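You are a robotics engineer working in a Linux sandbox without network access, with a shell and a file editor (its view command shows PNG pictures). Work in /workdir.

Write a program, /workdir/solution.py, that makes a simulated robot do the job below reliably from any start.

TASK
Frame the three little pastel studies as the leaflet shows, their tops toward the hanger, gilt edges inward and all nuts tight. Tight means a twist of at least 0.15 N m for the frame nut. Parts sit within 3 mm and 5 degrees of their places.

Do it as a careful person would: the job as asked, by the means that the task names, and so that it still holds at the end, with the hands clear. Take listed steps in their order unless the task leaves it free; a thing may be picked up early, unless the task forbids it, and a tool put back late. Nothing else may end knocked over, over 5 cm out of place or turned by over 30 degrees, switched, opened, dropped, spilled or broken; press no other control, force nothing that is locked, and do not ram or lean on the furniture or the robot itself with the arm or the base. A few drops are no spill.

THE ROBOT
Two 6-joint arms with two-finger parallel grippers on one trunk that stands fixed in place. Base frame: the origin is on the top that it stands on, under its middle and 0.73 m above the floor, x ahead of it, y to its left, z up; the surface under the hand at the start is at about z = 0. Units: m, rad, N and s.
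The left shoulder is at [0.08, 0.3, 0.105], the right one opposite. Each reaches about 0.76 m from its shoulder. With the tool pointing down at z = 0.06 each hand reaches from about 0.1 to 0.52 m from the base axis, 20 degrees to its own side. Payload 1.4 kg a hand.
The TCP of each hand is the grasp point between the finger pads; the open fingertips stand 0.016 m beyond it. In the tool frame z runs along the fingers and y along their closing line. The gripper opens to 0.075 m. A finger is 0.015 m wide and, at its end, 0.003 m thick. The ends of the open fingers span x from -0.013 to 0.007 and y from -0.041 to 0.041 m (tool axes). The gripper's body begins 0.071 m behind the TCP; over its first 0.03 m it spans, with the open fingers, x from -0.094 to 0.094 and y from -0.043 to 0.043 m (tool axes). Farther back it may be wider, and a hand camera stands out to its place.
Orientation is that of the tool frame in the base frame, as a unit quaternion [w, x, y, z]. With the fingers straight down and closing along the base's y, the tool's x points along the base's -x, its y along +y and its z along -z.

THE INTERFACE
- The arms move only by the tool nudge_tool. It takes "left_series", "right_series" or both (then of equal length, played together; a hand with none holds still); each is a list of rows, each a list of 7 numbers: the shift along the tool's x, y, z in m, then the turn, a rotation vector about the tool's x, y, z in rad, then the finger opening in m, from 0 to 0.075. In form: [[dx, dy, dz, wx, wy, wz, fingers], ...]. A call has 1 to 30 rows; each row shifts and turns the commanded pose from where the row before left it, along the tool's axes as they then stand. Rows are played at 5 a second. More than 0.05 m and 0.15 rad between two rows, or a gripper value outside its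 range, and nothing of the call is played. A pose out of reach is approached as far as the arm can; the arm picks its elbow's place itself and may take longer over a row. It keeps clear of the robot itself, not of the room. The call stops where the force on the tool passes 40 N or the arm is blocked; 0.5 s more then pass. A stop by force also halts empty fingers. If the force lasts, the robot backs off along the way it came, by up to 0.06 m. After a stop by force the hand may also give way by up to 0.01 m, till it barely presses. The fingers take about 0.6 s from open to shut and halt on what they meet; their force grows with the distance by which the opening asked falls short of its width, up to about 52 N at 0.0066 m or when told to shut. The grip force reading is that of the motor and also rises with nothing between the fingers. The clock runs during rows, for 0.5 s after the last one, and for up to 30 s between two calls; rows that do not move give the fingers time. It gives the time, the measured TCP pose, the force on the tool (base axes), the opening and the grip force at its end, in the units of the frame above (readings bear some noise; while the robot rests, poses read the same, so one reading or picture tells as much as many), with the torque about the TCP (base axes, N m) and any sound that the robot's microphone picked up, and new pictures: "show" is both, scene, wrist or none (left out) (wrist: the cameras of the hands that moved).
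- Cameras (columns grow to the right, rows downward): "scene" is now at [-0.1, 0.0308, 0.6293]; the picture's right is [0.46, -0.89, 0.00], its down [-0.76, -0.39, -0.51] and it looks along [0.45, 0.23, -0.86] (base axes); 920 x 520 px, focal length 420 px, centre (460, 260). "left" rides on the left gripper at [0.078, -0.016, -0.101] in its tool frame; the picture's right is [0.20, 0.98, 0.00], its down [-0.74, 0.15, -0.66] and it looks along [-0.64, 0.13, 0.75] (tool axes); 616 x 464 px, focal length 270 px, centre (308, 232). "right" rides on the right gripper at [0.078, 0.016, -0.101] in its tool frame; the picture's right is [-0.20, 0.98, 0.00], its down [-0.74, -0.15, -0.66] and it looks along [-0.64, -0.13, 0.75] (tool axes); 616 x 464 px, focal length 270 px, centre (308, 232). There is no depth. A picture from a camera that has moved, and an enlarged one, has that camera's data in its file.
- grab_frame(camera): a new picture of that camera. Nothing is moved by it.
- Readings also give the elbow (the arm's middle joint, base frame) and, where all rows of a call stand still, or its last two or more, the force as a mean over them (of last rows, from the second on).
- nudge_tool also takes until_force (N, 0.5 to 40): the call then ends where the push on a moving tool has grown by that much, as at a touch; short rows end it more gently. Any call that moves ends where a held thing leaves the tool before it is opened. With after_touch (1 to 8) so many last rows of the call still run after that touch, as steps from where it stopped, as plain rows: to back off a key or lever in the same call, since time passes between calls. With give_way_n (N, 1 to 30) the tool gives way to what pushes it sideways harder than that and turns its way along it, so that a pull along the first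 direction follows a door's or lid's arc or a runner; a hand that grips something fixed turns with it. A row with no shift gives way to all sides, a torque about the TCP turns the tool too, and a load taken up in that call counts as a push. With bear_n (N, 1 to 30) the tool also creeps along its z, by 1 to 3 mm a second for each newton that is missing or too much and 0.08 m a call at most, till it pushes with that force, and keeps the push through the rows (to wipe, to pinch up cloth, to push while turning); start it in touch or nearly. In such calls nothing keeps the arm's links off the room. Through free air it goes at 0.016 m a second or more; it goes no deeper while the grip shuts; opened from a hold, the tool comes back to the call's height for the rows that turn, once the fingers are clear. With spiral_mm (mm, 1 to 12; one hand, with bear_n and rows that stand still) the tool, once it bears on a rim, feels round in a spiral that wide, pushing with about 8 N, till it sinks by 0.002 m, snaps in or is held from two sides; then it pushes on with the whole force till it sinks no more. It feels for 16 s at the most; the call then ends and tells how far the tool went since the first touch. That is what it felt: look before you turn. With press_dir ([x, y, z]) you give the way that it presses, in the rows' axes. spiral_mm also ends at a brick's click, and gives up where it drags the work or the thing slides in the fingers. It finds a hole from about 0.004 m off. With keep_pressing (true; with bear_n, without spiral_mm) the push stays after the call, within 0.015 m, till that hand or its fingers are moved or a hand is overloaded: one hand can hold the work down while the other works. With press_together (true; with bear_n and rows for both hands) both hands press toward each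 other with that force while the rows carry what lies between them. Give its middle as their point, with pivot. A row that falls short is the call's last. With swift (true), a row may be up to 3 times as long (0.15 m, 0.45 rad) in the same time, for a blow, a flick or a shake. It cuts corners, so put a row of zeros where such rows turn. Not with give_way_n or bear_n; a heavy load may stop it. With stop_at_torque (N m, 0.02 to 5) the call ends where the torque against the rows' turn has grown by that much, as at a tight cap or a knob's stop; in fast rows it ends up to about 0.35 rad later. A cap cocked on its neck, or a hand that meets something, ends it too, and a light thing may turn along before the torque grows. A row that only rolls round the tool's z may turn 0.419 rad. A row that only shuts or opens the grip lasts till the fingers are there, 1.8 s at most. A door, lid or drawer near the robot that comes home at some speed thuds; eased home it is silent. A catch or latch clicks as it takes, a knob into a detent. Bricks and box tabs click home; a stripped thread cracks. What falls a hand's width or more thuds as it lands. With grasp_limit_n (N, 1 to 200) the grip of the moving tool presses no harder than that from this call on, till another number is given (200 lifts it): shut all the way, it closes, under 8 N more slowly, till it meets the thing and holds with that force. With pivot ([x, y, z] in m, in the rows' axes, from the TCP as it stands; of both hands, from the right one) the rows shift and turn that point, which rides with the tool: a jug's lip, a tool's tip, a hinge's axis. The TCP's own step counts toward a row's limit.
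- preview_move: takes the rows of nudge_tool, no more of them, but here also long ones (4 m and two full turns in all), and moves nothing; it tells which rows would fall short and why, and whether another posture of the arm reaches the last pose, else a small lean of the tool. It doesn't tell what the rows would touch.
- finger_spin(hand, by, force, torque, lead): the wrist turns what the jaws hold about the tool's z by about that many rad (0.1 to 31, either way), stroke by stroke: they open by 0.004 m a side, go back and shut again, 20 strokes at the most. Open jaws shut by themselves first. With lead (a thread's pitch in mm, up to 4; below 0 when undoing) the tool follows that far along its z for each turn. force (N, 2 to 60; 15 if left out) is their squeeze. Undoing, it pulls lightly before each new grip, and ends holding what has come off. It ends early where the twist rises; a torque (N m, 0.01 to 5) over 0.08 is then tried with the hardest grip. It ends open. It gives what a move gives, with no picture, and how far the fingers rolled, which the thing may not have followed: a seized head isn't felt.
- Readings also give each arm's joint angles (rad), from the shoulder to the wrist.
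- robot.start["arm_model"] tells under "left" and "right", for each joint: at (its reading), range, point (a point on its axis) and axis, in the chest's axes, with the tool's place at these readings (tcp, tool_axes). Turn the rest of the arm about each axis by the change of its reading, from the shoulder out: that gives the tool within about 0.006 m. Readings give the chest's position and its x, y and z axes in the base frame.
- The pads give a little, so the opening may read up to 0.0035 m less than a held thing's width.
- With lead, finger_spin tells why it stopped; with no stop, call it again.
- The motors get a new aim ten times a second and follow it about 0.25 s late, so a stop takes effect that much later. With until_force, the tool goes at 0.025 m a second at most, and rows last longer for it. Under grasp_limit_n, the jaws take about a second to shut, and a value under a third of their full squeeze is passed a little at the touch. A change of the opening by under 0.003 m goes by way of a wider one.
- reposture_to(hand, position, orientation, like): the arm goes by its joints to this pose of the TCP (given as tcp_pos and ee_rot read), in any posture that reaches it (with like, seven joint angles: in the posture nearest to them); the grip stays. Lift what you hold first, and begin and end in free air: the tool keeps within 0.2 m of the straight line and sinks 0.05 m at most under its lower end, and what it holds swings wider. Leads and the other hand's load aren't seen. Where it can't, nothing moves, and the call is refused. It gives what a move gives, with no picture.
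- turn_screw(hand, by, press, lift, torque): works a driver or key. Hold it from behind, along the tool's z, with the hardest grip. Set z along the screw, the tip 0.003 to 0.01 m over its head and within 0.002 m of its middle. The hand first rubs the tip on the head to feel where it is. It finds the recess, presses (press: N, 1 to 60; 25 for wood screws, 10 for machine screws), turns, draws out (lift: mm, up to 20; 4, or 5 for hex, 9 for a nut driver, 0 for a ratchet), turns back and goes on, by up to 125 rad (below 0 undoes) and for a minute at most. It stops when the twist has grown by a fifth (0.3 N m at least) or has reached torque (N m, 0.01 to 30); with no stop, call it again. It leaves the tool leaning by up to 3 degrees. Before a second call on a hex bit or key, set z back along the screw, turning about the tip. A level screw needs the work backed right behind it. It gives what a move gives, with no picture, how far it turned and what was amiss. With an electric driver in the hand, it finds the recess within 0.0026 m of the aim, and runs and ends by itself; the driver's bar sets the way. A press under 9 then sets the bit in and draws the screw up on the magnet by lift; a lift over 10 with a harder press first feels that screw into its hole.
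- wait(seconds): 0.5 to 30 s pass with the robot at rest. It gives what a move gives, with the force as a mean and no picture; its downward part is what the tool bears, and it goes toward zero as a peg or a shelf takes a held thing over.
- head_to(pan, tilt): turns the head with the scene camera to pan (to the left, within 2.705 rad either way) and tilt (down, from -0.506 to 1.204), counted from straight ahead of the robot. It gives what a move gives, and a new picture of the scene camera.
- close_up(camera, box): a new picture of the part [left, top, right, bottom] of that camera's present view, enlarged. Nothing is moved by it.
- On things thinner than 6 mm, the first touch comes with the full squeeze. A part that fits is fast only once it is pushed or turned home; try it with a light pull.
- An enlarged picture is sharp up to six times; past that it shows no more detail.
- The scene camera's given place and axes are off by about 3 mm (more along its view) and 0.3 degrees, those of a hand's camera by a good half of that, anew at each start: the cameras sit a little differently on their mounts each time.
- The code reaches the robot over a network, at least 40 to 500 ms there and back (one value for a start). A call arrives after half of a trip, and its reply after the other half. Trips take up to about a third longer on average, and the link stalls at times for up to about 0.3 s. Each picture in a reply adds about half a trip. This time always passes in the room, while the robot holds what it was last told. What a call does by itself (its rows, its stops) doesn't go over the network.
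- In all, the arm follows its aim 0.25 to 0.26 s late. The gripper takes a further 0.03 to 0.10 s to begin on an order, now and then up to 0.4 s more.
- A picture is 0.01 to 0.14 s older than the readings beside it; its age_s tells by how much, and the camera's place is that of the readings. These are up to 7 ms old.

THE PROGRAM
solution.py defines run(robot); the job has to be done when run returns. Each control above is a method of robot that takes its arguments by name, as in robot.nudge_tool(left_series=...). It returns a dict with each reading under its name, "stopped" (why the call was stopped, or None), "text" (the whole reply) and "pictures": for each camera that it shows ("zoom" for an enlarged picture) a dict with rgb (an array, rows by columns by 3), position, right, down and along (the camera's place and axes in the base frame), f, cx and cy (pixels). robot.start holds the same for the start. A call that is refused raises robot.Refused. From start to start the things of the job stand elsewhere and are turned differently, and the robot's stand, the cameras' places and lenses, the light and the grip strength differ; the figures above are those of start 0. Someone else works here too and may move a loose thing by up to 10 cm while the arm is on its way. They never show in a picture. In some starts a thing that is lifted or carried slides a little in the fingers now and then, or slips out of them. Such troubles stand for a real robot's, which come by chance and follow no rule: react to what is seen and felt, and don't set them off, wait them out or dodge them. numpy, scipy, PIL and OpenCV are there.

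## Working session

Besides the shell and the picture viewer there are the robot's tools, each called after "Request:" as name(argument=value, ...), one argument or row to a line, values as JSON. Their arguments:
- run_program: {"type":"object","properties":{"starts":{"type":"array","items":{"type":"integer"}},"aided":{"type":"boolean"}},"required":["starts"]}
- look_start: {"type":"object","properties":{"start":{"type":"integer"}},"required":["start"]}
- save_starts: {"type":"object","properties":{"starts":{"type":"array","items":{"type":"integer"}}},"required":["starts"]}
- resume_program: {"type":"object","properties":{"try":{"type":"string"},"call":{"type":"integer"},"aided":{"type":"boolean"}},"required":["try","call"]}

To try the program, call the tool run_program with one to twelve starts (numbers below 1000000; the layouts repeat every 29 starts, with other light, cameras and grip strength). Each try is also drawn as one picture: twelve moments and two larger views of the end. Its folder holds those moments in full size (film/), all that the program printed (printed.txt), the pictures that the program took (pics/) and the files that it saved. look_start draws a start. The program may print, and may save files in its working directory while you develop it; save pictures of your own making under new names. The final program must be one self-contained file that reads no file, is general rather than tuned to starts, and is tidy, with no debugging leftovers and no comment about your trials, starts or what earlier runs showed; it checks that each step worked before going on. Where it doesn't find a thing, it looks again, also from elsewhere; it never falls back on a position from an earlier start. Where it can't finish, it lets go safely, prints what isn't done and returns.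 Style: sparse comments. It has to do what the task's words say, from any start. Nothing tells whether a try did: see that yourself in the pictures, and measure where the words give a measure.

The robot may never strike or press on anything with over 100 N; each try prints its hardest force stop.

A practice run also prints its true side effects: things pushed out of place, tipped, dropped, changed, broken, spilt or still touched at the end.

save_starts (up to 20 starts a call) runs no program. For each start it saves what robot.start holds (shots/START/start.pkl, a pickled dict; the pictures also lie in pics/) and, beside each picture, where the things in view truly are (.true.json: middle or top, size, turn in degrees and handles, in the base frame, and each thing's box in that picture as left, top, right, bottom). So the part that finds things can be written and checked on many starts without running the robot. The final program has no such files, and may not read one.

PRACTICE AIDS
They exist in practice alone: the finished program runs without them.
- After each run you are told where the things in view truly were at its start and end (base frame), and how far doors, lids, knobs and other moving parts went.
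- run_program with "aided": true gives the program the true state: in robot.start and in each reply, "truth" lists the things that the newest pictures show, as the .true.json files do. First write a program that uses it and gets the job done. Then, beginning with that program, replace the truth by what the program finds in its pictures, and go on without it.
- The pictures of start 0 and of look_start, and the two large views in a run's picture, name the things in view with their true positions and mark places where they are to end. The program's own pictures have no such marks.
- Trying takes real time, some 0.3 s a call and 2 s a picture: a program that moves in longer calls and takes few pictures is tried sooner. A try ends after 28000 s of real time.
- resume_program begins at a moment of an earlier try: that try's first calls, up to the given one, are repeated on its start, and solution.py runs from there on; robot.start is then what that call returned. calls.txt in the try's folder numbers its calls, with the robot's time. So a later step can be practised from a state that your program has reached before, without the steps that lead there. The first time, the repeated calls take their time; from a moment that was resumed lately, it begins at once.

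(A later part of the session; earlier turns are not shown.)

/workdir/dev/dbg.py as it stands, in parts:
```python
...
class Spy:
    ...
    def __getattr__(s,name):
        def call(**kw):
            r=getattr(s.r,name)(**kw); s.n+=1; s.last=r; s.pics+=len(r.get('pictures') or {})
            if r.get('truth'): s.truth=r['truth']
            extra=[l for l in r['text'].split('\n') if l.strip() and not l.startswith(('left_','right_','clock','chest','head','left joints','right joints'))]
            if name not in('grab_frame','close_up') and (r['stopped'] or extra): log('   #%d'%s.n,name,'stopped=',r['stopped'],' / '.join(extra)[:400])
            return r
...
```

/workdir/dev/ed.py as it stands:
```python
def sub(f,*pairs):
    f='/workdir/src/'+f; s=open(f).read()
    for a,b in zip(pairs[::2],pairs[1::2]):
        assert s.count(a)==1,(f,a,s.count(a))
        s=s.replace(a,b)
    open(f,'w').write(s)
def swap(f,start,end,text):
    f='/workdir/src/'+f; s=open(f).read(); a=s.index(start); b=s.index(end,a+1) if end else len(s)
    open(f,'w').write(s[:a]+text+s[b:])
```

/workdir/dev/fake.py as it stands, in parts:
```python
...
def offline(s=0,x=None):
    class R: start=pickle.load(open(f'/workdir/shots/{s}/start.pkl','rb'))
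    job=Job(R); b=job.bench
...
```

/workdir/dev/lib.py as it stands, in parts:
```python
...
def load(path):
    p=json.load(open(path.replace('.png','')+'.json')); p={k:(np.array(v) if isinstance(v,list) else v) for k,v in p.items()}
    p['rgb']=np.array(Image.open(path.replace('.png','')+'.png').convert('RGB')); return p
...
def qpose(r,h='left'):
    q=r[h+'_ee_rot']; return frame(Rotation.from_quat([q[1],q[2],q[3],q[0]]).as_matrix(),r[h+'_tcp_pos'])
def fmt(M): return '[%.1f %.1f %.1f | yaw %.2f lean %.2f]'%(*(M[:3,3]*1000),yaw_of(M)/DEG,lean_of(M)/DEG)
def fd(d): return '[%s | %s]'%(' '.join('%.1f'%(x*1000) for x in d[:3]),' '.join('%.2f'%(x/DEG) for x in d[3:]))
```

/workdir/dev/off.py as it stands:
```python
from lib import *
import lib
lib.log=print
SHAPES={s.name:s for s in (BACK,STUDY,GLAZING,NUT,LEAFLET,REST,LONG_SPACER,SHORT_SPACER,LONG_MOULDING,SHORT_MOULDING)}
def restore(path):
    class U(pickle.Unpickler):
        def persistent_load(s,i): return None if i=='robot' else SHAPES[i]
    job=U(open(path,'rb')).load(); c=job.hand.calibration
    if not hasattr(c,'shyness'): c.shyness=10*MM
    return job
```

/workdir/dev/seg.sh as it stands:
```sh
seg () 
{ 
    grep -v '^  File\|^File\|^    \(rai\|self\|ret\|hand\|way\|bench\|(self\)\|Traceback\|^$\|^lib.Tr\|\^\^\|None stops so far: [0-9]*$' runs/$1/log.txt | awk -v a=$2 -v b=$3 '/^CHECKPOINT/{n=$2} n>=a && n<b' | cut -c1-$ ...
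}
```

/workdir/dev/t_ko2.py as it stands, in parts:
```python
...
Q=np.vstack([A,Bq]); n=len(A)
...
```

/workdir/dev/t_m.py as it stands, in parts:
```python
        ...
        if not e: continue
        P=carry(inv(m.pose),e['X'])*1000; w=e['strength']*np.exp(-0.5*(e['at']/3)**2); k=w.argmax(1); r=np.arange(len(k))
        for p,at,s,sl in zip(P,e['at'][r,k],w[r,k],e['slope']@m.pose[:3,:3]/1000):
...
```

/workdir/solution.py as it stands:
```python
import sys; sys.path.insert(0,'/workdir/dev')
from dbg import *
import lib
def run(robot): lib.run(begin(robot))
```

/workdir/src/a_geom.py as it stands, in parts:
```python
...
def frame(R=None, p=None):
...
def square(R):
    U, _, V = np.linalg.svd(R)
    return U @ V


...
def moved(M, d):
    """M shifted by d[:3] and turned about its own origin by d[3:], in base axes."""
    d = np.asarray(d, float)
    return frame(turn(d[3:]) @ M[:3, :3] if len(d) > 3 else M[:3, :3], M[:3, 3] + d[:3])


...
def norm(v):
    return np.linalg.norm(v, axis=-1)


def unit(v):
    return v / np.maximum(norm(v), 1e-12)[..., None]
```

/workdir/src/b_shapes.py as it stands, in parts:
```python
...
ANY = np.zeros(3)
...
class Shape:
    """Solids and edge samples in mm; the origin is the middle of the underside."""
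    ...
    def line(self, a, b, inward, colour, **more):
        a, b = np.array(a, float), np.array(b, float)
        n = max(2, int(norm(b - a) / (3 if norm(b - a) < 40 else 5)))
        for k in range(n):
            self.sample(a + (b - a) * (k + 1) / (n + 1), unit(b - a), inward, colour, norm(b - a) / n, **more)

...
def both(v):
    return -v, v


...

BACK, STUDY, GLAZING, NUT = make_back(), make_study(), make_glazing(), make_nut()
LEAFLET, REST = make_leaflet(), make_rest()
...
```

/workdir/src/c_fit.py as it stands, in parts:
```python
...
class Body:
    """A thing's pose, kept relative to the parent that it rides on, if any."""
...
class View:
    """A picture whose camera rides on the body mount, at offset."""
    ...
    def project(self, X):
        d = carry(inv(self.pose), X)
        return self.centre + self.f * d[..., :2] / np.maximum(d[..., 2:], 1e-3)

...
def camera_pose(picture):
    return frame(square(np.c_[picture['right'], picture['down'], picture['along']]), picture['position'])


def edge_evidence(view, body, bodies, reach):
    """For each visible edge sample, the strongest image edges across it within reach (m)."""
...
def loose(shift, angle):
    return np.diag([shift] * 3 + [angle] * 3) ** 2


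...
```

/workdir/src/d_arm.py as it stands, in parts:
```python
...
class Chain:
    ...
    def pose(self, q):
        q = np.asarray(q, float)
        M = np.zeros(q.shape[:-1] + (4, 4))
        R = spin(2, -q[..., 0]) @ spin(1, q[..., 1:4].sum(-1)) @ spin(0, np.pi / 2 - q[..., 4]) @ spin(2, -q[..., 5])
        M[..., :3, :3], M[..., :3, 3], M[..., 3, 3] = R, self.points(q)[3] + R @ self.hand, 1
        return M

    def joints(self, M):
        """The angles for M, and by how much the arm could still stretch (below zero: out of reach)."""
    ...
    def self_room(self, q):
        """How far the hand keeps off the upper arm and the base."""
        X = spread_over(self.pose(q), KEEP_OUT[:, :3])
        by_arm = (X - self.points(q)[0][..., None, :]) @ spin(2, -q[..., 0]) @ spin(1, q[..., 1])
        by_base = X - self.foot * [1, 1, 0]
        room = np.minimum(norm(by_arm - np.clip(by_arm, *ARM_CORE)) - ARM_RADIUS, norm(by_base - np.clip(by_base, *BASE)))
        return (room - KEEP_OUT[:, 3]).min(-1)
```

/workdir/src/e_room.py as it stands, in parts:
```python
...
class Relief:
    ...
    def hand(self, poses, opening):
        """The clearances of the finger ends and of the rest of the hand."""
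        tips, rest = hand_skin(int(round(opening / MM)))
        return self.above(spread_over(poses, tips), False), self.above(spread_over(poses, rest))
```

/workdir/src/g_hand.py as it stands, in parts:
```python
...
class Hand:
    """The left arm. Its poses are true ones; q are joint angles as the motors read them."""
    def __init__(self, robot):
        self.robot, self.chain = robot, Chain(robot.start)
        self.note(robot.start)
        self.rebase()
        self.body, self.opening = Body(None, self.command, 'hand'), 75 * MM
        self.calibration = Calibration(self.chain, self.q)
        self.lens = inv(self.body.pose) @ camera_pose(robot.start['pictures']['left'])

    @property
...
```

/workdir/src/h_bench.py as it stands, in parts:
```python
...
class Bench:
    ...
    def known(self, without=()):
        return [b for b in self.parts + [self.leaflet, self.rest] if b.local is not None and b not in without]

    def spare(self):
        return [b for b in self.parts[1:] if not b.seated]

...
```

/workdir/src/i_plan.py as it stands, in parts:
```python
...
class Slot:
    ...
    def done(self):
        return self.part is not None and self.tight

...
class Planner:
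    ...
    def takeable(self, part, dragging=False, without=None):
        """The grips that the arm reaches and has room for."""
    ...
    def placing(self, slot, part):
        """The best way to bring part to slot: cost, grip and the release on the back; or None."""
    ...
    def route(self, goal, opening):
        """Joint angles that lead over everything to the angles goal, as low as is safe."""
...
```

View /tmp/m.png

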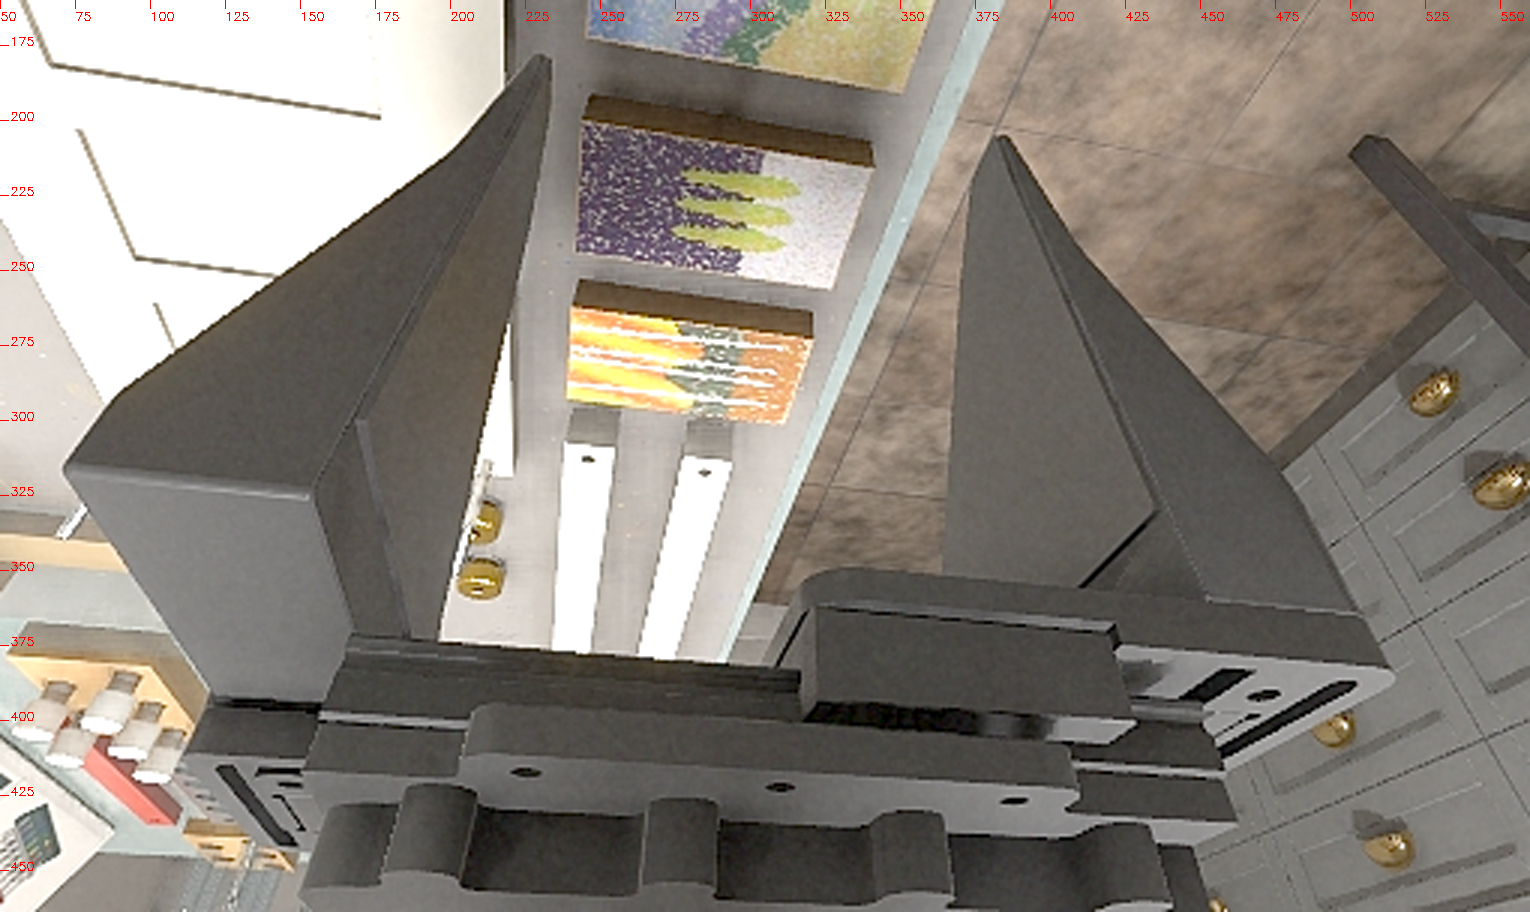

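```bash
cd /workdir/dev; cat > t_seat.py <<'EOF'
from off import *
from scipy.optimize import least_squares
starts=sorted(int(d.split('/')[-1]) for d in glob.glob('/workdir/shots/*'))
S={s:pickle.load(open(f'/workdir/shots/{s}/start.pkl','rb')) for s in starts}
def lens0(st): return inv(qpose(st))@camera_pose(st['pictures']['left'])
Ls=np.array([lens0(S[s]) for s in starts]); print('given lens sd',Ls[:,:3,3].mean(0)*1e3,Ls[:,:3,3].std(0)*1e3)
L=frame(square(Ls[:,:3,:3].mean(0)),Ls[:,:3,3].mean(0)); print('rot sd',np.std([gap(L,M)[3:] for M in Ls],0)/DEG)
px=lambda X,Y:np.array([50+(X+.5)/3-.5,160+(Y+.5)/3-.5])
pairs=[((537,57),(1004,137)),((448,157),(1082,250)),((120,397),(1284,474)),((64,469),(1358,614)),((551,62),(995,137)),((549,100),(970,188)),((440,638),(943,565))]
v8=View(S[8]['pictures']['left'],Body(None,L))
V=[]
for a,b in pairs[:6]:
    r=least_squares(lambda p:np.r_[v8.project(p*[1,-1,1])-px(*a),v8.project(p)-px(*b)],[0,0.04,0]); V.append(r.x); print(r.x*1e3,r.fun.round(1))
ray=lambda q:L[:3,:3]@np.r_[(px(*q)-v8.centre)/v8.f,1]
d=ray(pairs[6][1]); g=L[:3,3]+d*(V[5][1]-L[1,3])/d[1]; V.append(g); print(g*1e3)
V=np.array(V); LINES=[(0,1),(1,2),(2,3),(4,5),(5,6)]
def shape(V):
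    s=Shape('f',1,1,1); ids=[]
    for side in (-1,1):
        for i,j in LINES:
            n=len(s.rows); s.line(V[i]*[1,side,1]/MM,V[j]*[1,side,1]/MM,[0,0,0],ANY); ids+=[(side,i,j)]*(len(s.rows)-n)
    return s.done(),np.array(ids)
D={s:np.zeros(6) for s in starts}
for it in range(4):
    sh,ids=shape(V); body=Body(sh,np.eye(4)); obs={}; sup=[]
    for s in starts:
        seat=Body(None,moved(L,D[s])); v=View(S[s]['pictures']['left'],seat)
        fit([v],[body],[],{seat:loose(3*MM,0.2*DEG)},9*MM if it==0 else 3*MM,1500 if it==0 else 0); D[s]=gap(L,seat.pose); sup.append(body.support)
        e=edge_evidence(v,body,[],2*MM); k=(e['strength']*np.exp(-.5*(e['at']/(2.5 if it==0 else 1.3))**2)); best=k.argmax(1); ok=k.max(1)>0.25
        idx=np.array([np.argmin(norm(sh.p-x)) for x in e['X']]); uv=v.project(e['X']); al=unit(v.project(e['X']+sh.along[idx]*1e-4)-uv); ac=np.c_[-al[:,1],al[:,0]]
        obs[s]=(v,ids[idx][ok],(uv+ac*e['at'][np.arange(len(best)),best][:,None])[ok])
    def res(x):
        W=x[:21].reshape(7,3); out=[(W-V).ravel()/np.tile([2,2,2],7)/MM*0.3]
        for n,s in enumerate(starts):
            d=x[21+6*n:27+6*n]; v,I,uv=obs[s]; v.mount.pose=moved(L,d); m=np.c_[np.ones(len(I)),I[:,0],np.ones(len(I))]
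            a,b=v.project(W[I[:,1]]*m),v.project(W[I[:,2]]*m); t=unit(b-a)
            out+=[((uv-a)[:,0]*t[:,1]-(uv-a)[:,1]*t[:,0])*0.5,d/np.r_[[2*MM]*3,[0.17*DEG]*3]]
        out.append(x[21:].reshape(-1,6).mean(0)/np.r_[[0.05*MM]*3,[0.01*DEG]*3])
        return np.concatenate(out)
    r=least_squares(res,np.r_[V.ravel(),np.ravel([D[s] for s in starts])],x_scale=1e-3,loss='soft_l1',max_nfev=12)
    V=r.x[:21].reshape(7,3); D={s:r.x[21+6*n:27+6*n] for n,s in enumerate(starts)}
    print('it',it,'rms',np.sqrt(np.mean(r.fun**2))*2,'support',np.round(np.percentile(sup,[0,10,50]),2))
print((V*1e3).round(1).tolist())
for s in starts: print(s,fd(D[s]),end=' ; ')
A=np.array([D[s] for s in starts]); print('\nsd cam axes',(A[:,:3]@L[:3,:3]).std(0)*1e3,A[:,3:].std(0)/DEG)
EOF
time python3 t_seat.py
```

```text
given lens sd [  77.698   -16.1001 -101.1019] [0.3818 0.3868 0.1498]
rot sd [0.0792 0.0661 0.0454]
[ 5.1385 39.9326 14.0821] [ 0.1 -0.4 -0.1  0.4]
[  5.8002  45.333  -14.5397] [ 0.2 -1.1 -0.2  1.2]
[-10.0289  73.9106 -42.918 ] [ 1.  -8.9 -1.3 10.8]
[  3.6167  63.4703 -63.0937] [-0.2  2.2  0.3 -2.7]
[ 6.3456 37.2157 11.5438] [ 0.1 -0.5 -0.1  0.5]
[-5.5368 38.2796 15.2937] [-0.5  2.7  0.5 -2.9]
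[-45.879   38.2796 -37.866 ]
it 0 rms 0.681893203519894 support [0.77 0.8  0.82]
it 1 rms 0.4248692891102287 support [0.91 0.93 0.95]
it 2 rms 0.42707321497230416 support [0.94 0.96 0.98]
it 3 rms 0.4417339923524761 support [0.96 0.98 0.99]
[[5.9, 40.4, 14.2], [7.2, 44.5, -13.6], [5.0, 62.8, -51.3], [-0.7, 67.4, -61.2], [5.8, 37.9, 16.4], [-6.5, 37.2, 13.9], [-49.7, 39.6, -34.4]]
0 [-1.4 -0.2 -0.5 | -0.04 -0.00 0.03] ; 1 [0.1 1.4 -1.1 | -0.02 -0.01 -0.01] ; 2 [-0.7 0.4 0.3 | 0.02 0.01 -0.01] ; 3 [-0.8 -0.7 1.7 | 0.03 0.03 0.01] ; 4 [-1.7 0.8 -0.9 | 0.02 -0.02 -0.02] ; 5 [0.7 -1.4 -0.3 | -0.00 -0.02 0.01] ; 6 [0.2 1.2 -0.3 | -0.01 0.02 -0.01] ; 7 [0.7 -0.8 3.1 | 0.01 0.03 0.01] ; 8 [0.2 -0.0 1.3 | -0.01 -0.01 0.01] ; 9 [-0.7 0.9 1.1 | -0.03 0.01 -0.00] ; 10 [-1.6 -0.1 4.2 | 0.04 0.01 -0.02] ; 11 [-1.1 0.3 -0.5 | 0.07 -0.01 -0.03] ; 12 [-0.0 0.8 0.1 | -0.01 0.01 -0.01] ; 13 [-0.3 -0.6 1.0 | -0.06 -0.01 0.04] ; 14 [1.1 -1.0 -0.2 | 0.04 0.03 0.00] ; 15 [1.7 0.3 -1.8 | -0.00 -0.02 -0.01] ; 16 [-0.1 -0.7 -0.5 | 0.05 -0.00 -0.01] ; 17 [-0.0 0.8 0.2 | 0.02 0.00 -0.03] ; 18 [1.1 -1.7 -2.9 | -0.02 -0.01 0.03] ; 19 [1.6 0.1 -2.9 | 0.02 -0.00 -0.01] ; 20 [-0.4 0.3 1.3 | -0.03 0.01 0.01] ; 21 [1.3 1.0 -1.0 | -0.00 -0.02 -0.02] ; 22 [-0.8 -0.6 2.1 | 0.03 -0.00 0.01] ; 23 [0.4 -0.0 -1.7 | -0.02 -0.02 0.01] ; 24 [0.1 1.0 -0.6 | 0.02 0.00 -0.04] ; 25 [0.2 -0.1 -2.5 | -0.02 -0.03 0.00] ; 26 [-2.3 0.6 4.0 | -0.02 0.02 0.01] ; 27 [1.7 -0.4 -1.1 | -0.05 0.01 0.03] ; 28 [0.8 -1.2 -1.7 | -0.03 -0.01 0.04] ; 
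sd cam axes [0.7608 0.9586 1.8576] [0.0307 0.0159 0.0212]
real	0m16.834s
user	0m22.573s
sys	0m0.212s
```

```bash
cd /workdir/dev; cat > e1.py <<'EOF'
from ed import *
sub('b_shapes.py',
'''BACK, STUDY, GLAZING, NUT =''','''def make_finger_outline():
    """The edges of the open fingers that the hand's camera sees, in the tool's frame."""
    s = Shape('fingers', 0, 0, 0)
    for chain in ([[5.9, 40.4, 14.2], [7.2, 44.5, -13.6], [5.0, 62.8, -51.3], [-0.7, 67.4, -61.2]],
                  [[5.8, 37.9, 16.4], [-6.5, 37.2, 13.9], [-49.7, 39.6, -34.4]]):
        for side in both(1):
            for a, b in zip(chain, chain[1:]):
                s.line(np.multiply(a, [1, side, 1]), np.multiply(b, [1, side, 1]), [0, 0, 0], ANY)
    return s.done()


BACK, STUDY, GLAZING, NUT =''')
sub('g_hand.py',
"""        self.lens = inv(self.body.pose) @ camera_pose(robot.start['pictures']['left'])
""",'''        self.lens = self.find_lens(robot.start['pictures']['left'])

    def find_lens(self, picture):
        """Where the camera truly sits on the hand, as its picture of the open fingers tells."""
        given = inv(self.pose) @ camera_pose(picture)
        seat, outline = Body(None, given), Body(make_finger_outline(), np.eye(4))
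        fit([View(picture, seat)], [outline], [], {seat: loose(2.5 * MM, 0.1 * DEG)}, 9 * MM, 1500)
        return seat.pose if outline.support > 0.75 else given
''')
EOF
python3 e1.py; cat > /tmp/x.py <<'EOF'
import sys; sys.path.insert(0,'/workdir/dev')
from off import *
for s in range(29):
    class R: start=pickle.load(open(f'/workdir/shots/{s}/start.pkl','rb'))
    h=Hand(R); print(s,((h.lens[:3,3]*1e3)-[77.7,-16.1,-101.1]).round(1),end='; ')
EOF
python3 /tmp/x.py; cd ..; echo; for s in 8 49 56; do echo == $s; grep -n -B8 -A1 "^TROUBLE the arm stopped.*blocked" runs/049_start$s/log.txt | grep -v " fit#\|      [a-z]\|polish" | cut -c1-230; done
```

```text
0 [-1.4  0.1 -0.6]; 1 [ 0.1  1.5 -1.1]; 2 [-0.8  0.4  0.4]; 3 [-0.7 -0.7  1.9]; 4 [-1.7  0.9 -0.8]; 5 [ 0.5 -1.7 -0.4]; 6 [ 0.1  1.1 -0.3]; 7 [ 0.8 -0.6  3.3]; 8 [0.1 0.  1.3]; 9 [-0.8  0.9  1.3]; 10 [-1.7 -0.1  4.3]; 11 [-1.2  0.3 -0.5]; 12 [-0.1  0.7  0.1]; 13 [-0.3 -0.5  1.1]; 14 [ 1.1 -1.2 -0.1]; 15 [ 1.8  0.3 -1.7]; 16 [-0.2 -0.9 -0.6]; 17 [0.2 1.1 0.5]; 18 [ 0.9 -1.7 -3.1]; 19 [ 1.7  0.3 -3. ]; 20 [-0.3  0.3  1.4]; 21 [ 1.2  0.9 -1.1]; 22 [-0.8 -0.9  2.3]; 23 [ 0.4 -0.1 -1.7]; 24 [ 0.1  1.  -0.6]; 25 [ 0.1 -0.  -2.5]; 26 [-2.3  0.6  4.1]; 27 [ 1.6 -0.5 -1.1]; 28 [ 0.8 -0.9 -1.8]; 
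== 8
1081-PLAN place short moulding 2.557304332347093 [39.1 -0.0 20.2 | yaw 180.00 lean 175.00] [125.0 0.0 33.0 | yaw 90.00 lean 0.00]
1082-   #520 nudge_tool stopped= stopped in row 11 (left hand): the arm was blocked (arm near the robot's body); the commanded pose is now the measured one stops so far: 1 / stopped in row 11 (left hand): the arm was blocked (arm 
1083:TROUBLE the arm stopped: stopped in row 11 (left hand): the arm was blocked (arm near the robot's body); the commanded pose is now the measured one
1084-^
== 49
1223-PLAN place short moulding 3.014090077237994 [39.1 -0.0 20.2 | yaw 180.00 lean 175.00] [125.0 0.0 33.0 | yaw 90.00 lean 0.00]
1224-   #596 nudge_tool stopped= stopped in row 9 (left hand): the arm was blocked (arm near the robot's body); the commanded pose is now the measured one left hand out of reach, approached as far as the arm can: row 9 (row 9: the
1225:TROUBLE the arm stopped: stopped in row 9 (left hand): the arm was blocked (arm near the robot's body); the commanded pose is now the measured one
1226-^^
== 56
1162-PLAN place short moulding 3.050103524777494 [39.1 -0.0 20.2 | yaw 180.00 lean 175.00] [125.0 0.0 33.0 | yaw 90.00 lean 0.00]
1163-   #562 nudge_tool stopped= stopped in row 12 (left hand): the arm was blocked (arm near the robot's body); the commanded pose is now the measured one left hand out of reach, approached as far as the arm can: row 12 (row 12: 
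1164:TROUBLE the arm stopped: stopped in row 12 (left hand): the arm was blocked (arm near the robot's body); the commanded pose is now the measured one
1165-^
```

```bash
cd /workdir/dev; for s in 8 49 56; do grep -h "arm was blocked" ../runs/049_start$s/log.txt | head -1 | cut -c150-520; done; cat > /tmp/x.py <<'EOF'
import sys; sys.path.insert(0,'/workdir/dev')
from off import *
for s,n in ((8,520),(49,596),(56,562)):
    d='/workdir/runs/049_start%d/'%s
    cks=sorted(int(p.split('ck_')[1][:-4]) for p in glob.glob(d+'ck_*.pkl')); ck=max(c for c in cks if c<n)
    job=restore(d+'ck_%03d.pkl'%ck); c=job.hand.calibration; ch=c.chain
    for l in open(d+'moves.txt'):
        m=json.loads(l)
        if m['n']==n:
            print(s,ck,m['by'],[(k,(np.array(m[k])/DEG).round(1),round(ch.self_room(np.array(m[k]))*1e3,1),fmt(ch.pose(np.array(m[k])))) for k in ('q0','prev','a','q')],m['f'],m['w'],sep='\n  ')
    part=[p for p in job.bench.spare() if p.shape is SHORT_MOULDING][0]; print(fmt(part.pose))
    slot=[x for x in job.slots if not x.done][0]; cost,g,pl=job.plan.placing(slot,part)
    goal=c.joints(part.pose@g.taken@BACK_OFF); path=[job.hand.q]+job.plan.route(goal,0.046)
    for a,b in zip(path,path[1:]): print('   ',(b/DEG).round(1),(ch.self_room(np.linspace(a,b,9))*1e3).round(),fmt(ch.pose(b)))
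EOF
python3 /tmp/x.py
```

```text
e stops so far: 1 / stopped in row 11 (left hand): the arm was blocked (arm near the robot's body); the commanded pose is now the measured one
 left hand out of reach, approached as far as the arm can: row 9 (row 9: the arm would meet the robot's body; short by 0.003 m and 0.052 rad) / stops so far: 1 / stopped in row 9 (left hand): the arm was blocked (arm near the robot's body); the commanded pose is now the measured one
e left hand out of reach, approached as far as the arm can: row 12 (row 12: the arm would meet the robot's body; short by 0.007 m and 0.0 rad) / stops so far: 1 / stopped in row 12 (left hand): the arm was blocked (arm near the robot's body); the commanded pose is now the measured one
8
  518
  travel/reach_for
  [('q0', array([ 32.5, -30.3, 135.7,  54.4, 103.5,  75.3]), np.float64(72.8), '[238.6 183.2 91.7 | yaw -40.67 lean 155.87]'), ('prev', array([ 17.4, -36.7, 141.2,  74.4,  84.7, 107.8]), np.float64(20.8), '[169.3 205.8 78.3 | yaw 78.29 lean 174.56]'), ('a', array([ 16.9, -36.2, 140.8,  73.9,  85.3, 105.1]), np.float64(20.3), '[172.0 207.5 78.8 | yaw 93.79 lean 175.07]'), ('q', array([ 16.9, -36.2, 140.8,  73.9,  85.3, 105.1]), np.float64(20.3), '[172.0 207.5 78.8 | yaw 93.79 lean 175.07]')]
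  [-1.0, 0.6, -1.3]
  0.0462
[168.7 239.5 9.0 | yaw -89.50 lean 0.00]
    [ 32.5 -30.3 135.7  54.4 103.5  75.3] [73. 73. 73. 73. 73. 73. 73. 73. 73.] [238.6 183.2 91.7 | yaw -40.67 lean 155.87]
    [ 17.5 -36.7 141.2  74.4  84.7 107.9] [73. 63. 53. 45. 37. 31. 26. 23. 21.] [169.4 205.6 78.3 | yaw 78.34 lean 174.56]
    [ 17.5 -36.5 144.5  70.9  84.7 107.9] [21. 20. 20. 19. 18. 18. 17. 17. 16.] [169.4 205.6 63.4 | yaw 78.34 lean 174.56]
49
  594
  travel/reach_for
  [('q0', array([ 44.2, -34.4, 138.7,  55.8, 105.7,  90.2]), np.float64(61.2), '[210.6 157.6 89.5 | yaw -58.14 lean 154.79]'), ('prev', array([ 18.1, -38.5, 142.2,  74.9,  81.9, 109.8]), np.float64(19.0), '[162.2 198.8 79.6 | yaw 71.61 lean 171.81]'), ('a', array([ 23.8, -38.1, 141.8,  70.6,  87.2, 105.9]), np.float64(22.5), '[172.5 195.4 77.4 | yaw 178.16 lean 173.65]'), ('q', array([ 23.8, -38.1, 141.8,  70.6,  87.2, 105.9]), np.float64(22.5), '[172.5 195.4 77.4 | yaw 178.16 lean 173.65]')]
  [-1.0, -0.4, 0.6]
  0.0465
[159.5 235.6 9.0 | yaw -89.44 lean 0.00]
    [ 44.2 -34.4 138.7  55.8 105.7  90.2] [61. 61. 61. 61. 61. 61. 61. 61. 61.] [210.6 157.6 89.5 | yaw -58.14 lean 154.79]
    [ 18.1 -38.5 142.2  74.9  81.9 109.9] [61. 53. 45. 38. 32. 27. 24. 22. 19.] [162.4 198.9 79.6 | yaw 71.66 lean 171.81]
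    [ 18.1 -38.3 145.5  71.4  81.9 109.9] [19. 18. 17. 17. 16. 15. 15. 14. 13.] [162.5 198.8 64.7 | yaw 71.66 lean 171.81]
56
  560
  travel/reach_for
  [('q0', array([ 49.2, -38.2, 138.3,  55.5, 108.8,  87.2]), np.float64(62.2), '[204.7 150.6 103.7 | yaw -61.36 lean 149.61]'), ('prev', array([ 24.6, -40.6, 139. ,  75.2,  86.2, 113.2]), np.float64(31.0), '[168.6 193.9 95.3 | yaw 160.86 lean 172.56]'), ('a', array([ 24.8, -40.3, 140.1,  74. ,  86.2, 113.5]), np.float64(29.4), '[168.8 193.0 89.6 | yaw 157.82 lean 172.75]'), ('q', array([ 24.8, -40.3, 140.1,  74. ,  86.2, 113.5]), np.float64(29.4), '[168.8 193.0 89.6 | yaw 157.82 lean 172.75]')]
  [0.3, 0.4, -0.3]
  0.0463
[166.0 240.9 9.0 | yaw -90.54 lean 0.00]
    [ 49.2 -38.2 138.3  55.5 108.8  87.2] [62. 62. 62. 62. 62. 62. 62. 62. 62.] [204.7 150.6 103.7 | yaw -61.36 lean 149.61]
    [ 24.5 -40.6 139.   75.2  86.2 113.2] [62. 55. 49. 43. 38. 34. 32. 31. 31.] [168.8 194.0 95.3 | yaw 160.93 lean 172.56]
    [ 24.5 -40.9 145.2  69.4  86.2 113.2] [31. 30. 28. 27. 25. 24. 23. 22. 21.] [168.7 194.0 68.4 | yaw 160.93 lean 172.56]
```

```bash
cd /workdir; ls dev/t_ko* dev/p_* /tmp/*.npy /tmp/*.npz 2>/dev/null; ls runs | tail -14; ls runs/047* runs/048* | head -30; cat dev/t_ko4.py 2>/dev/null | head -60; ls runs/048*/solution.py && cat runs/048*/solution.py
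```

```text
/tmp/kb30.npy
/tmp/kb50.npy
/tmp/kb51.npy
/tmp/kb72.npy
/tmp/ko30.npy
/tmp/ko31.npy
/tmp/ko41.npy
/tmp/ko51.npy
/tmp/ko62.npy
dev/t_ko.py
dev/t_ko2.py
dev/t_ko3.py
dev/t_ko4.py
dev/t_ko5.py
046_start5
047_start0
047_start6
048_start0
048_start17
048_start6
049_start10
049_start12
049_start29
049_start4
049_start46
049_start49
049_start56
049_start8
runs/047_start0:
calls.txt
film
film.png
log.txt
moves.txt
pics
prev.pkl
printed.txt
solution.py

runs/047_start6:
calls.txt
film
film.png
log.txt
moves.txt
pics
prev.pkl
printed.txt
solution.py

runs/048_start0:
calls.txt
film
film.png
log.txt
moves.txt
pics
prev.pkl
from t_ko2 import *
def box(Y,lo,hi):
    d=np.maximum(lo-Y,Y-hi); return norm(np.maximum(d,0))+np.minimum(d.max(-1),0)
def parts(p,K,S):
    H=p[:4*K].reshape(K,4)*MM; X=spread_over(M,H[:,:3]); u=p[4*K:]*MM
    Y=(X-P[0][:,None])@R1; W=X-ch.foot*[1,1,0]
    ds=[norm(Y-np.stack([u[0]+0*Y[...,0],0*Y[...,0],np.clip(Y[...,2],u[1],0.3)],-1))-0.04]
    ds.append(box(W,np.array([-0.1,-u[3],-0.1]),np.array([u[2],u[3],u[4]])))
    if S>0: ds.append(box(W@R0,np.array([-0.1,-u[6],-0.1]),np.array([u[5],u[6],u[7]])))
    if S>1: ds.append(box(W,np.array([-0.1,-u[9],-0.1]),np.array([u[8],u[9],u[10]])))
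    return np.stack(ds,-1)-H[:,3:4]
def res(p,K,S,w):
    d=parts(p,K,S).reshape(len(Q),-1); m=d.min(1); d=(m-w*np.log(np.exp(-(d-m[:,None])/w).sum(1)))*1e3
    return (d[:n]+d[n:])/2/np.maximum((d[:n]-d[n:])/4,0.15)
if __name__=='__main__':
  rng=np.random.default_rng(0)
  for K,S in eval(sys.argv[1]) if (sys:=__import__('sys')) else 0:
    best=None
    for it in range(6):
        p0=p=np.r_[np.array([[80,-20,-115,30],[-50,30,-80,35],[-50,-30,-80,35],[0,30,0,20],[0,-30,0,20],[-40,0,-170,50],[30,0,-80,30]])[:K].ravel()+rng.normal(0,8,4*K),np.array([10,0,40,100,50,50,40,120,40,40,70])+rng.normal(0,12,11)]
        for w in (0.006,0.002,0.0003):
            r=least_squares(lambda v:np.r_[res(v,K,S,w),(v-p0)*0.06],p,loss='soft_l1',f_scale=2,max_nfev=30); p=r.x
        if best is None or r.cost<best.cost: best=r
    p=best.x; d=res(p,K,S,1e-5); print(K,S,np.percentile(d,[0,1,5,25,50,75,95,99,100]).round(1)); print(p[:4*K].reshape(K,4).round().tolist(),p[4*K:].round().tolist())
    a=parts(p,K,S)[:n]; print(np.bincount(a.reshape(len(a),-1).argmin(1),minlength=K*(S+2)).reshape(K,-1).tolist())
    np.save('/tmp/kb%d%d.npy'%(K,S),p)
runs/048_start0/solution.py
runs/048_start17/solution.py
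runs/048_start6/solution.py
import sys; sys.path.insert(0,'/workdir/dev')
from dbg import *
def run(robot):
    h=Hand(robot); ch=h.chain; rng=np.random.default_rng(int(robot.start['left_tcp_pos'][0]*1e4)+int(robot.start['left_tcp_pos'][2]*1e5)); out=[]
    t0=time.time()
    def row(A,B):
        M=inv(A)@B; return np.r_[M[:3,3],turn_of(M[:3,:3]),0.05].round(4).tolist()
    n=0
    while time.time()-t0<170:
        az=rng.uniform(-75,0)*DEG; z=rng.choice([rng.uniform(0.015,0.07),rng.uniform(0.02,0.17)])
        R=spin(2,az)@spin(1,rng.uniform(-25,35)*DEG)@spin(0,rng.uniform(-40,40)*DEG)@spin(2,rng.uniform(-130,130)*DEG)@DOWN
        rs=np.arange(0.26,0.05,-0.004)
        Ms=np.array([frame(R,np.r_[ch.foot[:2]+r*np.array([np.cos(az),np.sin(az)]),z]) for r in rs])
        q,st=ch.joints(Ms); ok=(ch.room(q)>2*DEG)
        er=ch.elbow_room(q); k0=int(np.argmax(er<0.055)); 
        if k0==0 or not ok[:k0+14].all() or len(Ms)<k0+14: continue
        k1=k0+int(np.argmin(np.r_[ok[k0:k0+24],False]))
        path=[h.command,Ms[0]]+list(Ms[k0:k1])
        rep=robot.preview_move(left_series=[row(a,b) for a,b in zip(path,path[1:])]); n+=1
        out.append((q[k0:k1],rep['text']))
        if n<4: print(rep['text'][:600])
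    pickle.dump(out,open('prev.pkl','wb')); print(n)
import sys; sys.path.insert(0,'/workdir/dev')
from dbg import *
def run(robot):
    h=Hand(robot); ch=h.chain; rng=np.random.default_rng(int(robot.start['left_tcp_pos'][0]*1e4)+int(robot.start['left_tcp_pos'][2]*1e5)); out=[]
    t0=time.time()
    def row(A,B):
        M=inv(A)@B; return np.r_[M[:3,3],turn_of(M[:3,:3]),0.05].round(4).tolist()
    n=0
    while time.time()-t0<170:
        az=rng.uniform(-75,0)*DEG; z=rng.choice([rng.uniform(0.015,0.07),rng.uniform(0.02,0.17)])
        R=spin(2,az)@spin(1,rng.uniform(-25,35)*DEG)@spin(0,rng.uniform(-40,40)*DEG)@spin(2,rng.uniform(-130,130)*DEG)@DOWN
        rs=np.arange(0.26,0.05,-0.004)
        Ms=np.array([frame(R,np.r_[ch.foot[:2]+r*np.array([np.cos(az),np.sin(az)]),z]) for r in rs])
        q,st=ch.joints(Ms); ok=(ch.room(q)>2*DEG)
        er=ch.elbow_room(q); k0=int(np.argmax(er<0.055)); 
        if k0==0 or not ok[:k0+14].all() or len(Ms)<k0+14: continue
        k1=k0+int(np.argmin(np.r_[ok[k0:k0+24],False]))
        path=[h.command,Ms[0]]+list(Ms[k0:k1])
        rep=robot.preview_move(left_series=[row(a,b) for a,b in zip(path,path[1:])]); n+=1
        out.append((q[k0:k1],rep['text']))
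        if n<4: print(rep['text'][:600])
    pickle.dump(out,open('prev.pkl','wb')); print(n)
import sys; sys.path.insert(0,'/workdir/dev')
from dbg import *
def run(robot):
    h=Hand(robot); ch=h.chain; rng=np.random.default_rng(int(robot.start['left_tcp_pos'][0]*1e4)+int(robot.start['left_tcp_pos'][2]*1e5)); out=[]
    t0=time.time()
    def row(A,B):
        M=inv(A)@B; return np.r_[M[:3,3],turn_of(M[:3,:3]),0.05].round(4).tolist()
    n=0
    while time.time()-t0<170:
        az=rng.uniform(-75,0)*DEG; z=rng.choice([rng.uniform(0.015,0.07),rng.uniform(0.02,0.17)])
        R=spin(2,az)@spin(1,rng.uniform(-25,35)*DEG)@spin(0,rng.uniform(-40,40)*DEG)@spin(2,rng.uniform(-130,130)*DEG)@DOWN
        rs=np.arange(0.26,0.05,-0.004)
        Ms=np.array([frame(R,np.r_[ch.foot[:2]+r*np.array([np.cos(az),np.sin(az)]),z]) for r in rs])
        q,st=ch.joints(Ms); ok=(ch.room(q)>2*DEG)
        er=ch.elbow_room(q); k0=int(np.argmax(er<0.055)); 
        if k0==0 or not ok[:k0+14].all() or len(Ms)<k0+14: continue
        k1=k0+int(np.argmin(np.r_[ok[k0:k0+24],False]))
        path=[h.command,Ms[0]]+list(Ms[k0:k1])
        rep=robot.preview_move(left_series=[row(a,b) for a,b in zip(path,path[1:])]); n+=1
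        out.append((q[k0:k1],rep['text']))
        if n<4: print(rep['text'][:600])
    pickle.dump(out,open('prev.pkl','wb')); print(n)
```

```bash
cd /workdir; cat dev/t_ko2.py | head -30; cat runs/048_start0/printed.txt | cut -c1-700; cat > /tmp/x.py <<'EOF'
import sys; sys.path.insert(0,'/workdir/dev')
from t_ko2 import *
print(Q.shape,n)
r=ch.self_room(Q[:n])*1e3
print(np.percentile(r,[0,1,5,25,50,75,95,99,100]).round(1))
for k in np.argsort(-r)[:25]: print((Q[k]/DEG).round(),r[k].round(), (ch.pose(Q[k])[:3,3]*1e3).round())
t=np.array([17,-37,141,74,85,105])*DEG
print('near'); 
for k in np.argsort(norm((Q[:n]-t)*[0.5,2,2,2,1,1]))[:12]: print((Q[k]/DEG).round(),r[k].round(), (ch.pose(Q[k])[:3,3]*1e3).round())
EOF
cd dev; python3 /tmp/x.py
```

```text
from lib import *
import re
from scipy.optimize import least_squares
st=pickle.load(open('/workdir/shots/0/start.pkl','rb')); ch=Chain(st)
D=sum([pickle.load(open(f,'rb')) for f in glob.glob('/workdir/runs/048*/prev.pkl')],[])
A=[];Bq=[]
for q,t in D:
    m=re.search(r'\(row (\d+): ([^;]*);',t)
    if not m: continue
    k=int(m.group(1))-2
    if 'body' in m.group(2) and k>=1: A.append(q[k-1]); Bq.append(q[k])
Q=np.vstack([A,Bq]); n=len(A)
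M=ch.pose(Q); P=ch.points(Q)
R0=spin(2,-Q[:,0]); R1=R0@spin(1,Q[:,1])
def parts(p,K,S):
    H=p[:4*K].reshape(K,4)*MM; X=spread_over(M,H[:,:3]); u=p[4*K:]*MM
    Y=(X-P[0][:,None])@R1
    ds=[]
    a=u[:6]; ds.append(norm(Y-np.stack([a[0]+0*Y[...,0],a[1]+0*Y[...,0],np.clip(Y[...,2],a[2],0.3)],-1))-0.04)
    ds.append(np.hypot(X[...,0]-a[3],X[...,1]-a[5])-a[4])
    for k in range(S):
        c=u[6+4*k:10+4*k]; ds.append(norm(((X-P[0][:,None])@R0 if k%2==0 else Y)-c[:3])-c[3])
    return np.stack(ds,-1)-H[:,3:4]
def res(p,K,S,w):
    d=parts(p,K,S).reshape(len(Q),-1); m=d.min(1); d=(m-w*np.log(np.exp(-(d-m[:,None])/w).sum(1)))*1e3
    return (d[:n]+d[n:])/2/np.maximum((d[:n]-d[n:])/4,0.15)
if __name__=='__main__':
  rng=np.random.default_rng(0)
  for K,S in ((3,0),(3,1),(4,1),(5,1),(6,2)):
    best=None
every row is in reach
left hand would fall short: row 13, 14, 15, 16, 17, 18, 19, 20, 21, 22, 23, 24, 25 (row 13: the arm would meet the robot's body; short by 0.004 m and 0.0 rad; no clear posture reaches the last pose from here)
left hand would fall short: row 2, 3, 4, 5, 6, 7, 8, 9, 10, 11, 12, 13, 14, 15, 16, 17, 18, 19, 20, 21, 22, 23, 24, 25 (row 2: the arm would meet the robot's body; short by 0.064 m and 0.0 rad; another posture of the arm reaches the last pose)
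230
(1602, 6) 801
[-19.2 -10.8  -6.6  -1.3   1.8   4.5   9.4  22.2  53.8]
[ 93.  13. 127.  62. 123. -26.] 54.0 [159. 122.  41.]
[100.   4. 113.  83. 122. -14.] 46.0 [125. 111. 128.]
[ 90.  27. 118.  73. 113.  -9.] 33.0 [130. 143.  22.]
[ 65. -36. 155.  44. 110. -88.] 31.0 [221. 188.  47.]
[ 96.   1. 132.  67. 124. -32.] 31.0 [158. 149.  72.]
[-19. -46. 148.  60.  77. 101.] 30.0 [235. 277.  80.]
[ 13. -45. 141.  70.  80.  98.] 27.0 [183. 197. 101.]
[ 60.  -5. 148.  53. 120. -64.] 26.0 [219. 258.  22.]
[ 47. -54. 139.  74.  88. 104.] 22.0 [118. 164. 121.]
[ 69. -34. 153.  46. 104. -88.] 21.0 [200. 169.  40.]
[ 48.  -8. 144.  63. 109. -77.] 21.0 [210. 275.  30.]
[  3. -10. 140.  73.  94. 110.] 20.0 [179. 265.  24.]
[  39.   -8.  141.   69.   97. -105.] 19.0 [197. 269.  22.]
[-24.  -5. 142.  70.  85.  98.] 18.0 [180. 290.  16.]
[ 96.   0. 130.  62. 126.   6.] 18.0 [136. 133.  58.]
[ 44. -42. 137.  79. 108. -90.] 16.0 [208. 288. 122.]
[ 63.  -0. 129.  72.  71. -42.] 16.0 [ 96. 169.  50.]
[ 12. -25. 145.  67.  96. 108.] 15.0 [190. 248.  32.]
[ 11. -14. 138.  78.  67.  75.] 15.0 [139. 180.  83.]
[ 59.  -4. 149.  59. 125. -50.] 14.0 [212. 287.  40.]
[-39. -12. 141.  74.  72.  77.] 14.0 [196. 289.  59.]
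[-26. -27. 136.  81.  84.  96.] 14.0 [188. 295.  86.]
[ 59. -20. 151.  55. 120. -62.] 14.0 [217. 267.  39.]
[ 64.   3. 139.  69. 115. -48.] 13.0 [193. 255.  45.]
[ 67. -31. 151.  56. 109. -90.] 13.0 [202. 210.  43.]
near
[ 28. -33. 143.  68.  84.  98.] 12.0 [155. 182.  62.]
[ 18. -35. 142.  71.  94.  92.] -0.0 [171. 229.  62.]
[ 13. -45. 141.  70.  80.  98.] 27.0 [183. 197. 101.]
[ 40. -27. 139.  74.  86.  96.] -4.0 [123. 175.  69.]
[ 42. -40. 144.  68.  94.  89.] -0.0 [138. 183.  65.]
[  2. -26. 139.  76.  98. 103.] 5.0 [182. 277.  57.]
[ 12. -36. 138.  80. 110. 102.] -3.0 [180. 290.  83.]
[ 13. -36. 145.  65.  98.  87.] 1.0 [191. 249.  52.]
[ 16. -43. 138.  76.  92.  80.] 1.0 [164. 232.  97.]
[ 49. -27. 141.  72.  99. 113.] -2.0 [141. 186.  51.]
[ 12. -25. 145.  67.  96. 108.] 15.0 [190. 248.  32.]
[ 34. -38. 139.  74. 108.  86.] -0.0 [171. 237.  79.]
```

```bash
cd /workdir; . dev/seg.sh; seg 049_start8 517 540 200 | head -50; cat > /tmp/x.py <<'EOF'
import sys; sys.path.insert(0,'/workdir/dev')
from off import *
job=restore('/workdir/runs/049_start8/ck_550.pkl'); b=job.bench; c=job.hand.calibration; ch=c.chain
print(ch.foot,c.shyness)
for p in b.known(): print(p.name,fmt(p.pose),p.askew,p.seated)
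part=[p for p in b.spare() if p.shape is SHORT_MOULDING][0]
print(len(job.plan.takeable(part).costs),len(job.plan.takeable(part,True).costs))
EOF
python3 /tmp/x.py
```

```text
CHECKPOINT 518 step t=0 pics 213 cpu 80 wall 1323
 fit#519 strays reach 4 bbac:0.93/40 lmou:1.00/171 lmou:0.85/8 smou:0.86/99 smou:0.90/134 hhil:0.87/25 bbir:0.89/39 ppea:0.95/32 nnut:1.00/15 nnut:1.00/14 rres:0.98/35
 fit#519 refit reach 16 
      nut moved [0.0 0.0 0.0 | -0.00 -0.00 0.00] sd [7.0 7.0 0.0 | 0.01 0.01 2.50] [335.4 311.0 9.0 | yaw 0.08 lean 0.00]
polish nut 0.00/0.00 -> 0.00/0.00 [0.0 0.0 0.0 | 0.00 0.00 0.00]
 fit#519 refit reach 16 
      nut moved [5.7 3.2 0.0 | -0.00 0.00 0.00] sd [1.0 3.6 0.0 | 0.00 0.00 2.50] [285.0 313.9 9.0 | yaw 0.08 lean 0.00]
polish nut 0.80/0.03 -> 1.00/0.02 [5.7 3.2 0.0 | -0.00 0.00 0.00]
PLAN place short moulding 2.557304332347093 [39.1 -0.0 20.2 | yaw 180.00 lean 175.00] [125.0 0.0 33.0 | yaw 90.00 lean 0.00]
   #520 nudge_tool stopped= stopped in row 11 (left hand): the arm was blocked (arm near the robot's body); the commanded pose is now the measured one stops so far: 1 / stopped in row 11 (left hand): 
TROUBLE the arm stopped: stopped in row 11 (left hand): the arm was blocked (arm near the robot's body); the commanded pose is now the measured one
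^
CHECKPOINT 520 trouble t=606 pics 214 cpu 81 wall 1329
 fit#525 strays reach 4 bbac:0.74/173 lmou:0.92/442 lmou:0.96/348 smou:0.85/228 smou:0.11/145 sspa:1.00/92 hhil:0.87/118 bbir:0.88/147 ppea:0.99/84 nnut:0.99/51 nnut:0.98/55 nnut:1.00/43 nnut:1.00/26 
 fit#525 refit reach 16 smou:0.21/145
      short moulding moved [-12.0 7.2 -0.0 | 0.00 -0.00 -1.58] sd [0.2 1.6 0.0 | 0.00 0.00 0.23] [156.6 246.9 9.0 | yaw -91.14 lean 0.00]
polish short moulding 0.11/0.42 -> 0.21/0.42 [-12.0 7.2 -0.0 | 0.00 -0.00 -1.58]
 fit#525 refit reach 5 smou:1.00/64
      short moulding moved [0.5 0.1 0.0 | -0.00 0.00 -0.00] sd [0.6 0.5 0.0 | 0.00 0.00 0.13] [375.5 83.4 9.0 | yaw 42.98 lean 0.00]
TROUBLE no way to bring the short moulding to its place
CHECKPOINT 525 trouble t=0 pics 217 cpu 88 wall 1345
 fit#530 strays reach 4 bbac:0.75/173 lmou:0.91/442 lmou:0.96/348 smou:0.84/228 smou:1.00/62 sspa:1.00/92 hhil:0.87/118 bbir:0.88/147 ppea:0.99/84 nnut:0.99/51 nnut:0.98/55 nnut:1.00/43 nnut:1.00/26 r
TROUBLE no way to bring the short moulding to its place
CHECKPOINT 530 trouble t=0 pics 220 cpu 90 wall 1359
 fit#535 strays reach 4 bbac:0.74/173 lmou:0.91/442 lmou:0.96/348 smou:0.84/228 smou:1.00/62 sspa:1.00/92 hhil:0.87/118 bbir:0.88/147 ppea:0.99/84 nnut:0.99/51 nnut:0.98/55 nnut:1.00/43 nnut:1.00/26 r
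TROUBLE no way to bring the short moulding to its place
CHECKPOINT 535 trouble t=0 pics 223 cpu 91 wall 1369
 fit#540 strays reach 4 bbac:0.75/171 lmou:0.91/442 lmou:0.97/348 smou:0.85/228 smou:1.00/62 sspa:1.00/92 hhil:0.87/118 bbir:0.88/147 ppea:0.99/84 nnut:0.99/51 nnut:0.98/55 nnut:1.00/43 nnut:1.00/26 r
TROUBLE no way to bring the short moulding to its place
[0.0601 0.2999 0.1052] 0.013000000000000001
back [348.1 171.5 9.0 | yaw 43.08 lean 0.03] False False
long spacer [394.4 121.4 21.0 | yaw -137.03 lean 0.03] False True
long spacer [301.2 221.3 21.0 | yaw -137.05 lean 0.03] False True
long moulding [394.7 121.9 42.0 | yaw 42.99 lean 0.03] False True
long moulding [302.3 221.8 42.0 | yaw -137.00 lean 0.03] False True
short moulding [257.3 86.6 42.0 | yaw -47.21 lean 0.03] False True
short moulding [375.5 83.4 9.0 | yaw 42.98 lean 0.00] False False
short spacer [256.2 86.6 21.0 | yaw 133.18 lean 0.03] False True
short spacer [439.5 257.2 21.1 | yaw 133.08 lean 0.03] False True
hill [402.2 221.2 18.0 | yaw 42.84 lean 0.03] False True
birch [348.0 170.6 18.0 | yaw 43.16 lean 0.03] False True
pear [293.7 120.2 18.0 | yaw 43.26 lean 0.03] False True
glazing [348.2 172.4 39.0 | yaw 43.02 lean 0.03] False True
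nut [335.2 311.0 9.0 | yaw 0.10 lean 0.00] False False
nut [279.2 310.6 9.0 | yaw 0.08 lean 0.00] False False
nut [700.6 213.8 9.0 | yaw 0.34 lean 0.00] False False
nut [760.4 214.2 9.0 | yaw 0.21 lean 0.00] False False
leaflet [461.3 -5.8 9.8 | yaw 0.67 lean 0.00] False False
rest [768.0 39.4 9.0 | yaw 90.49 lean 0.00] False False
0 0
```

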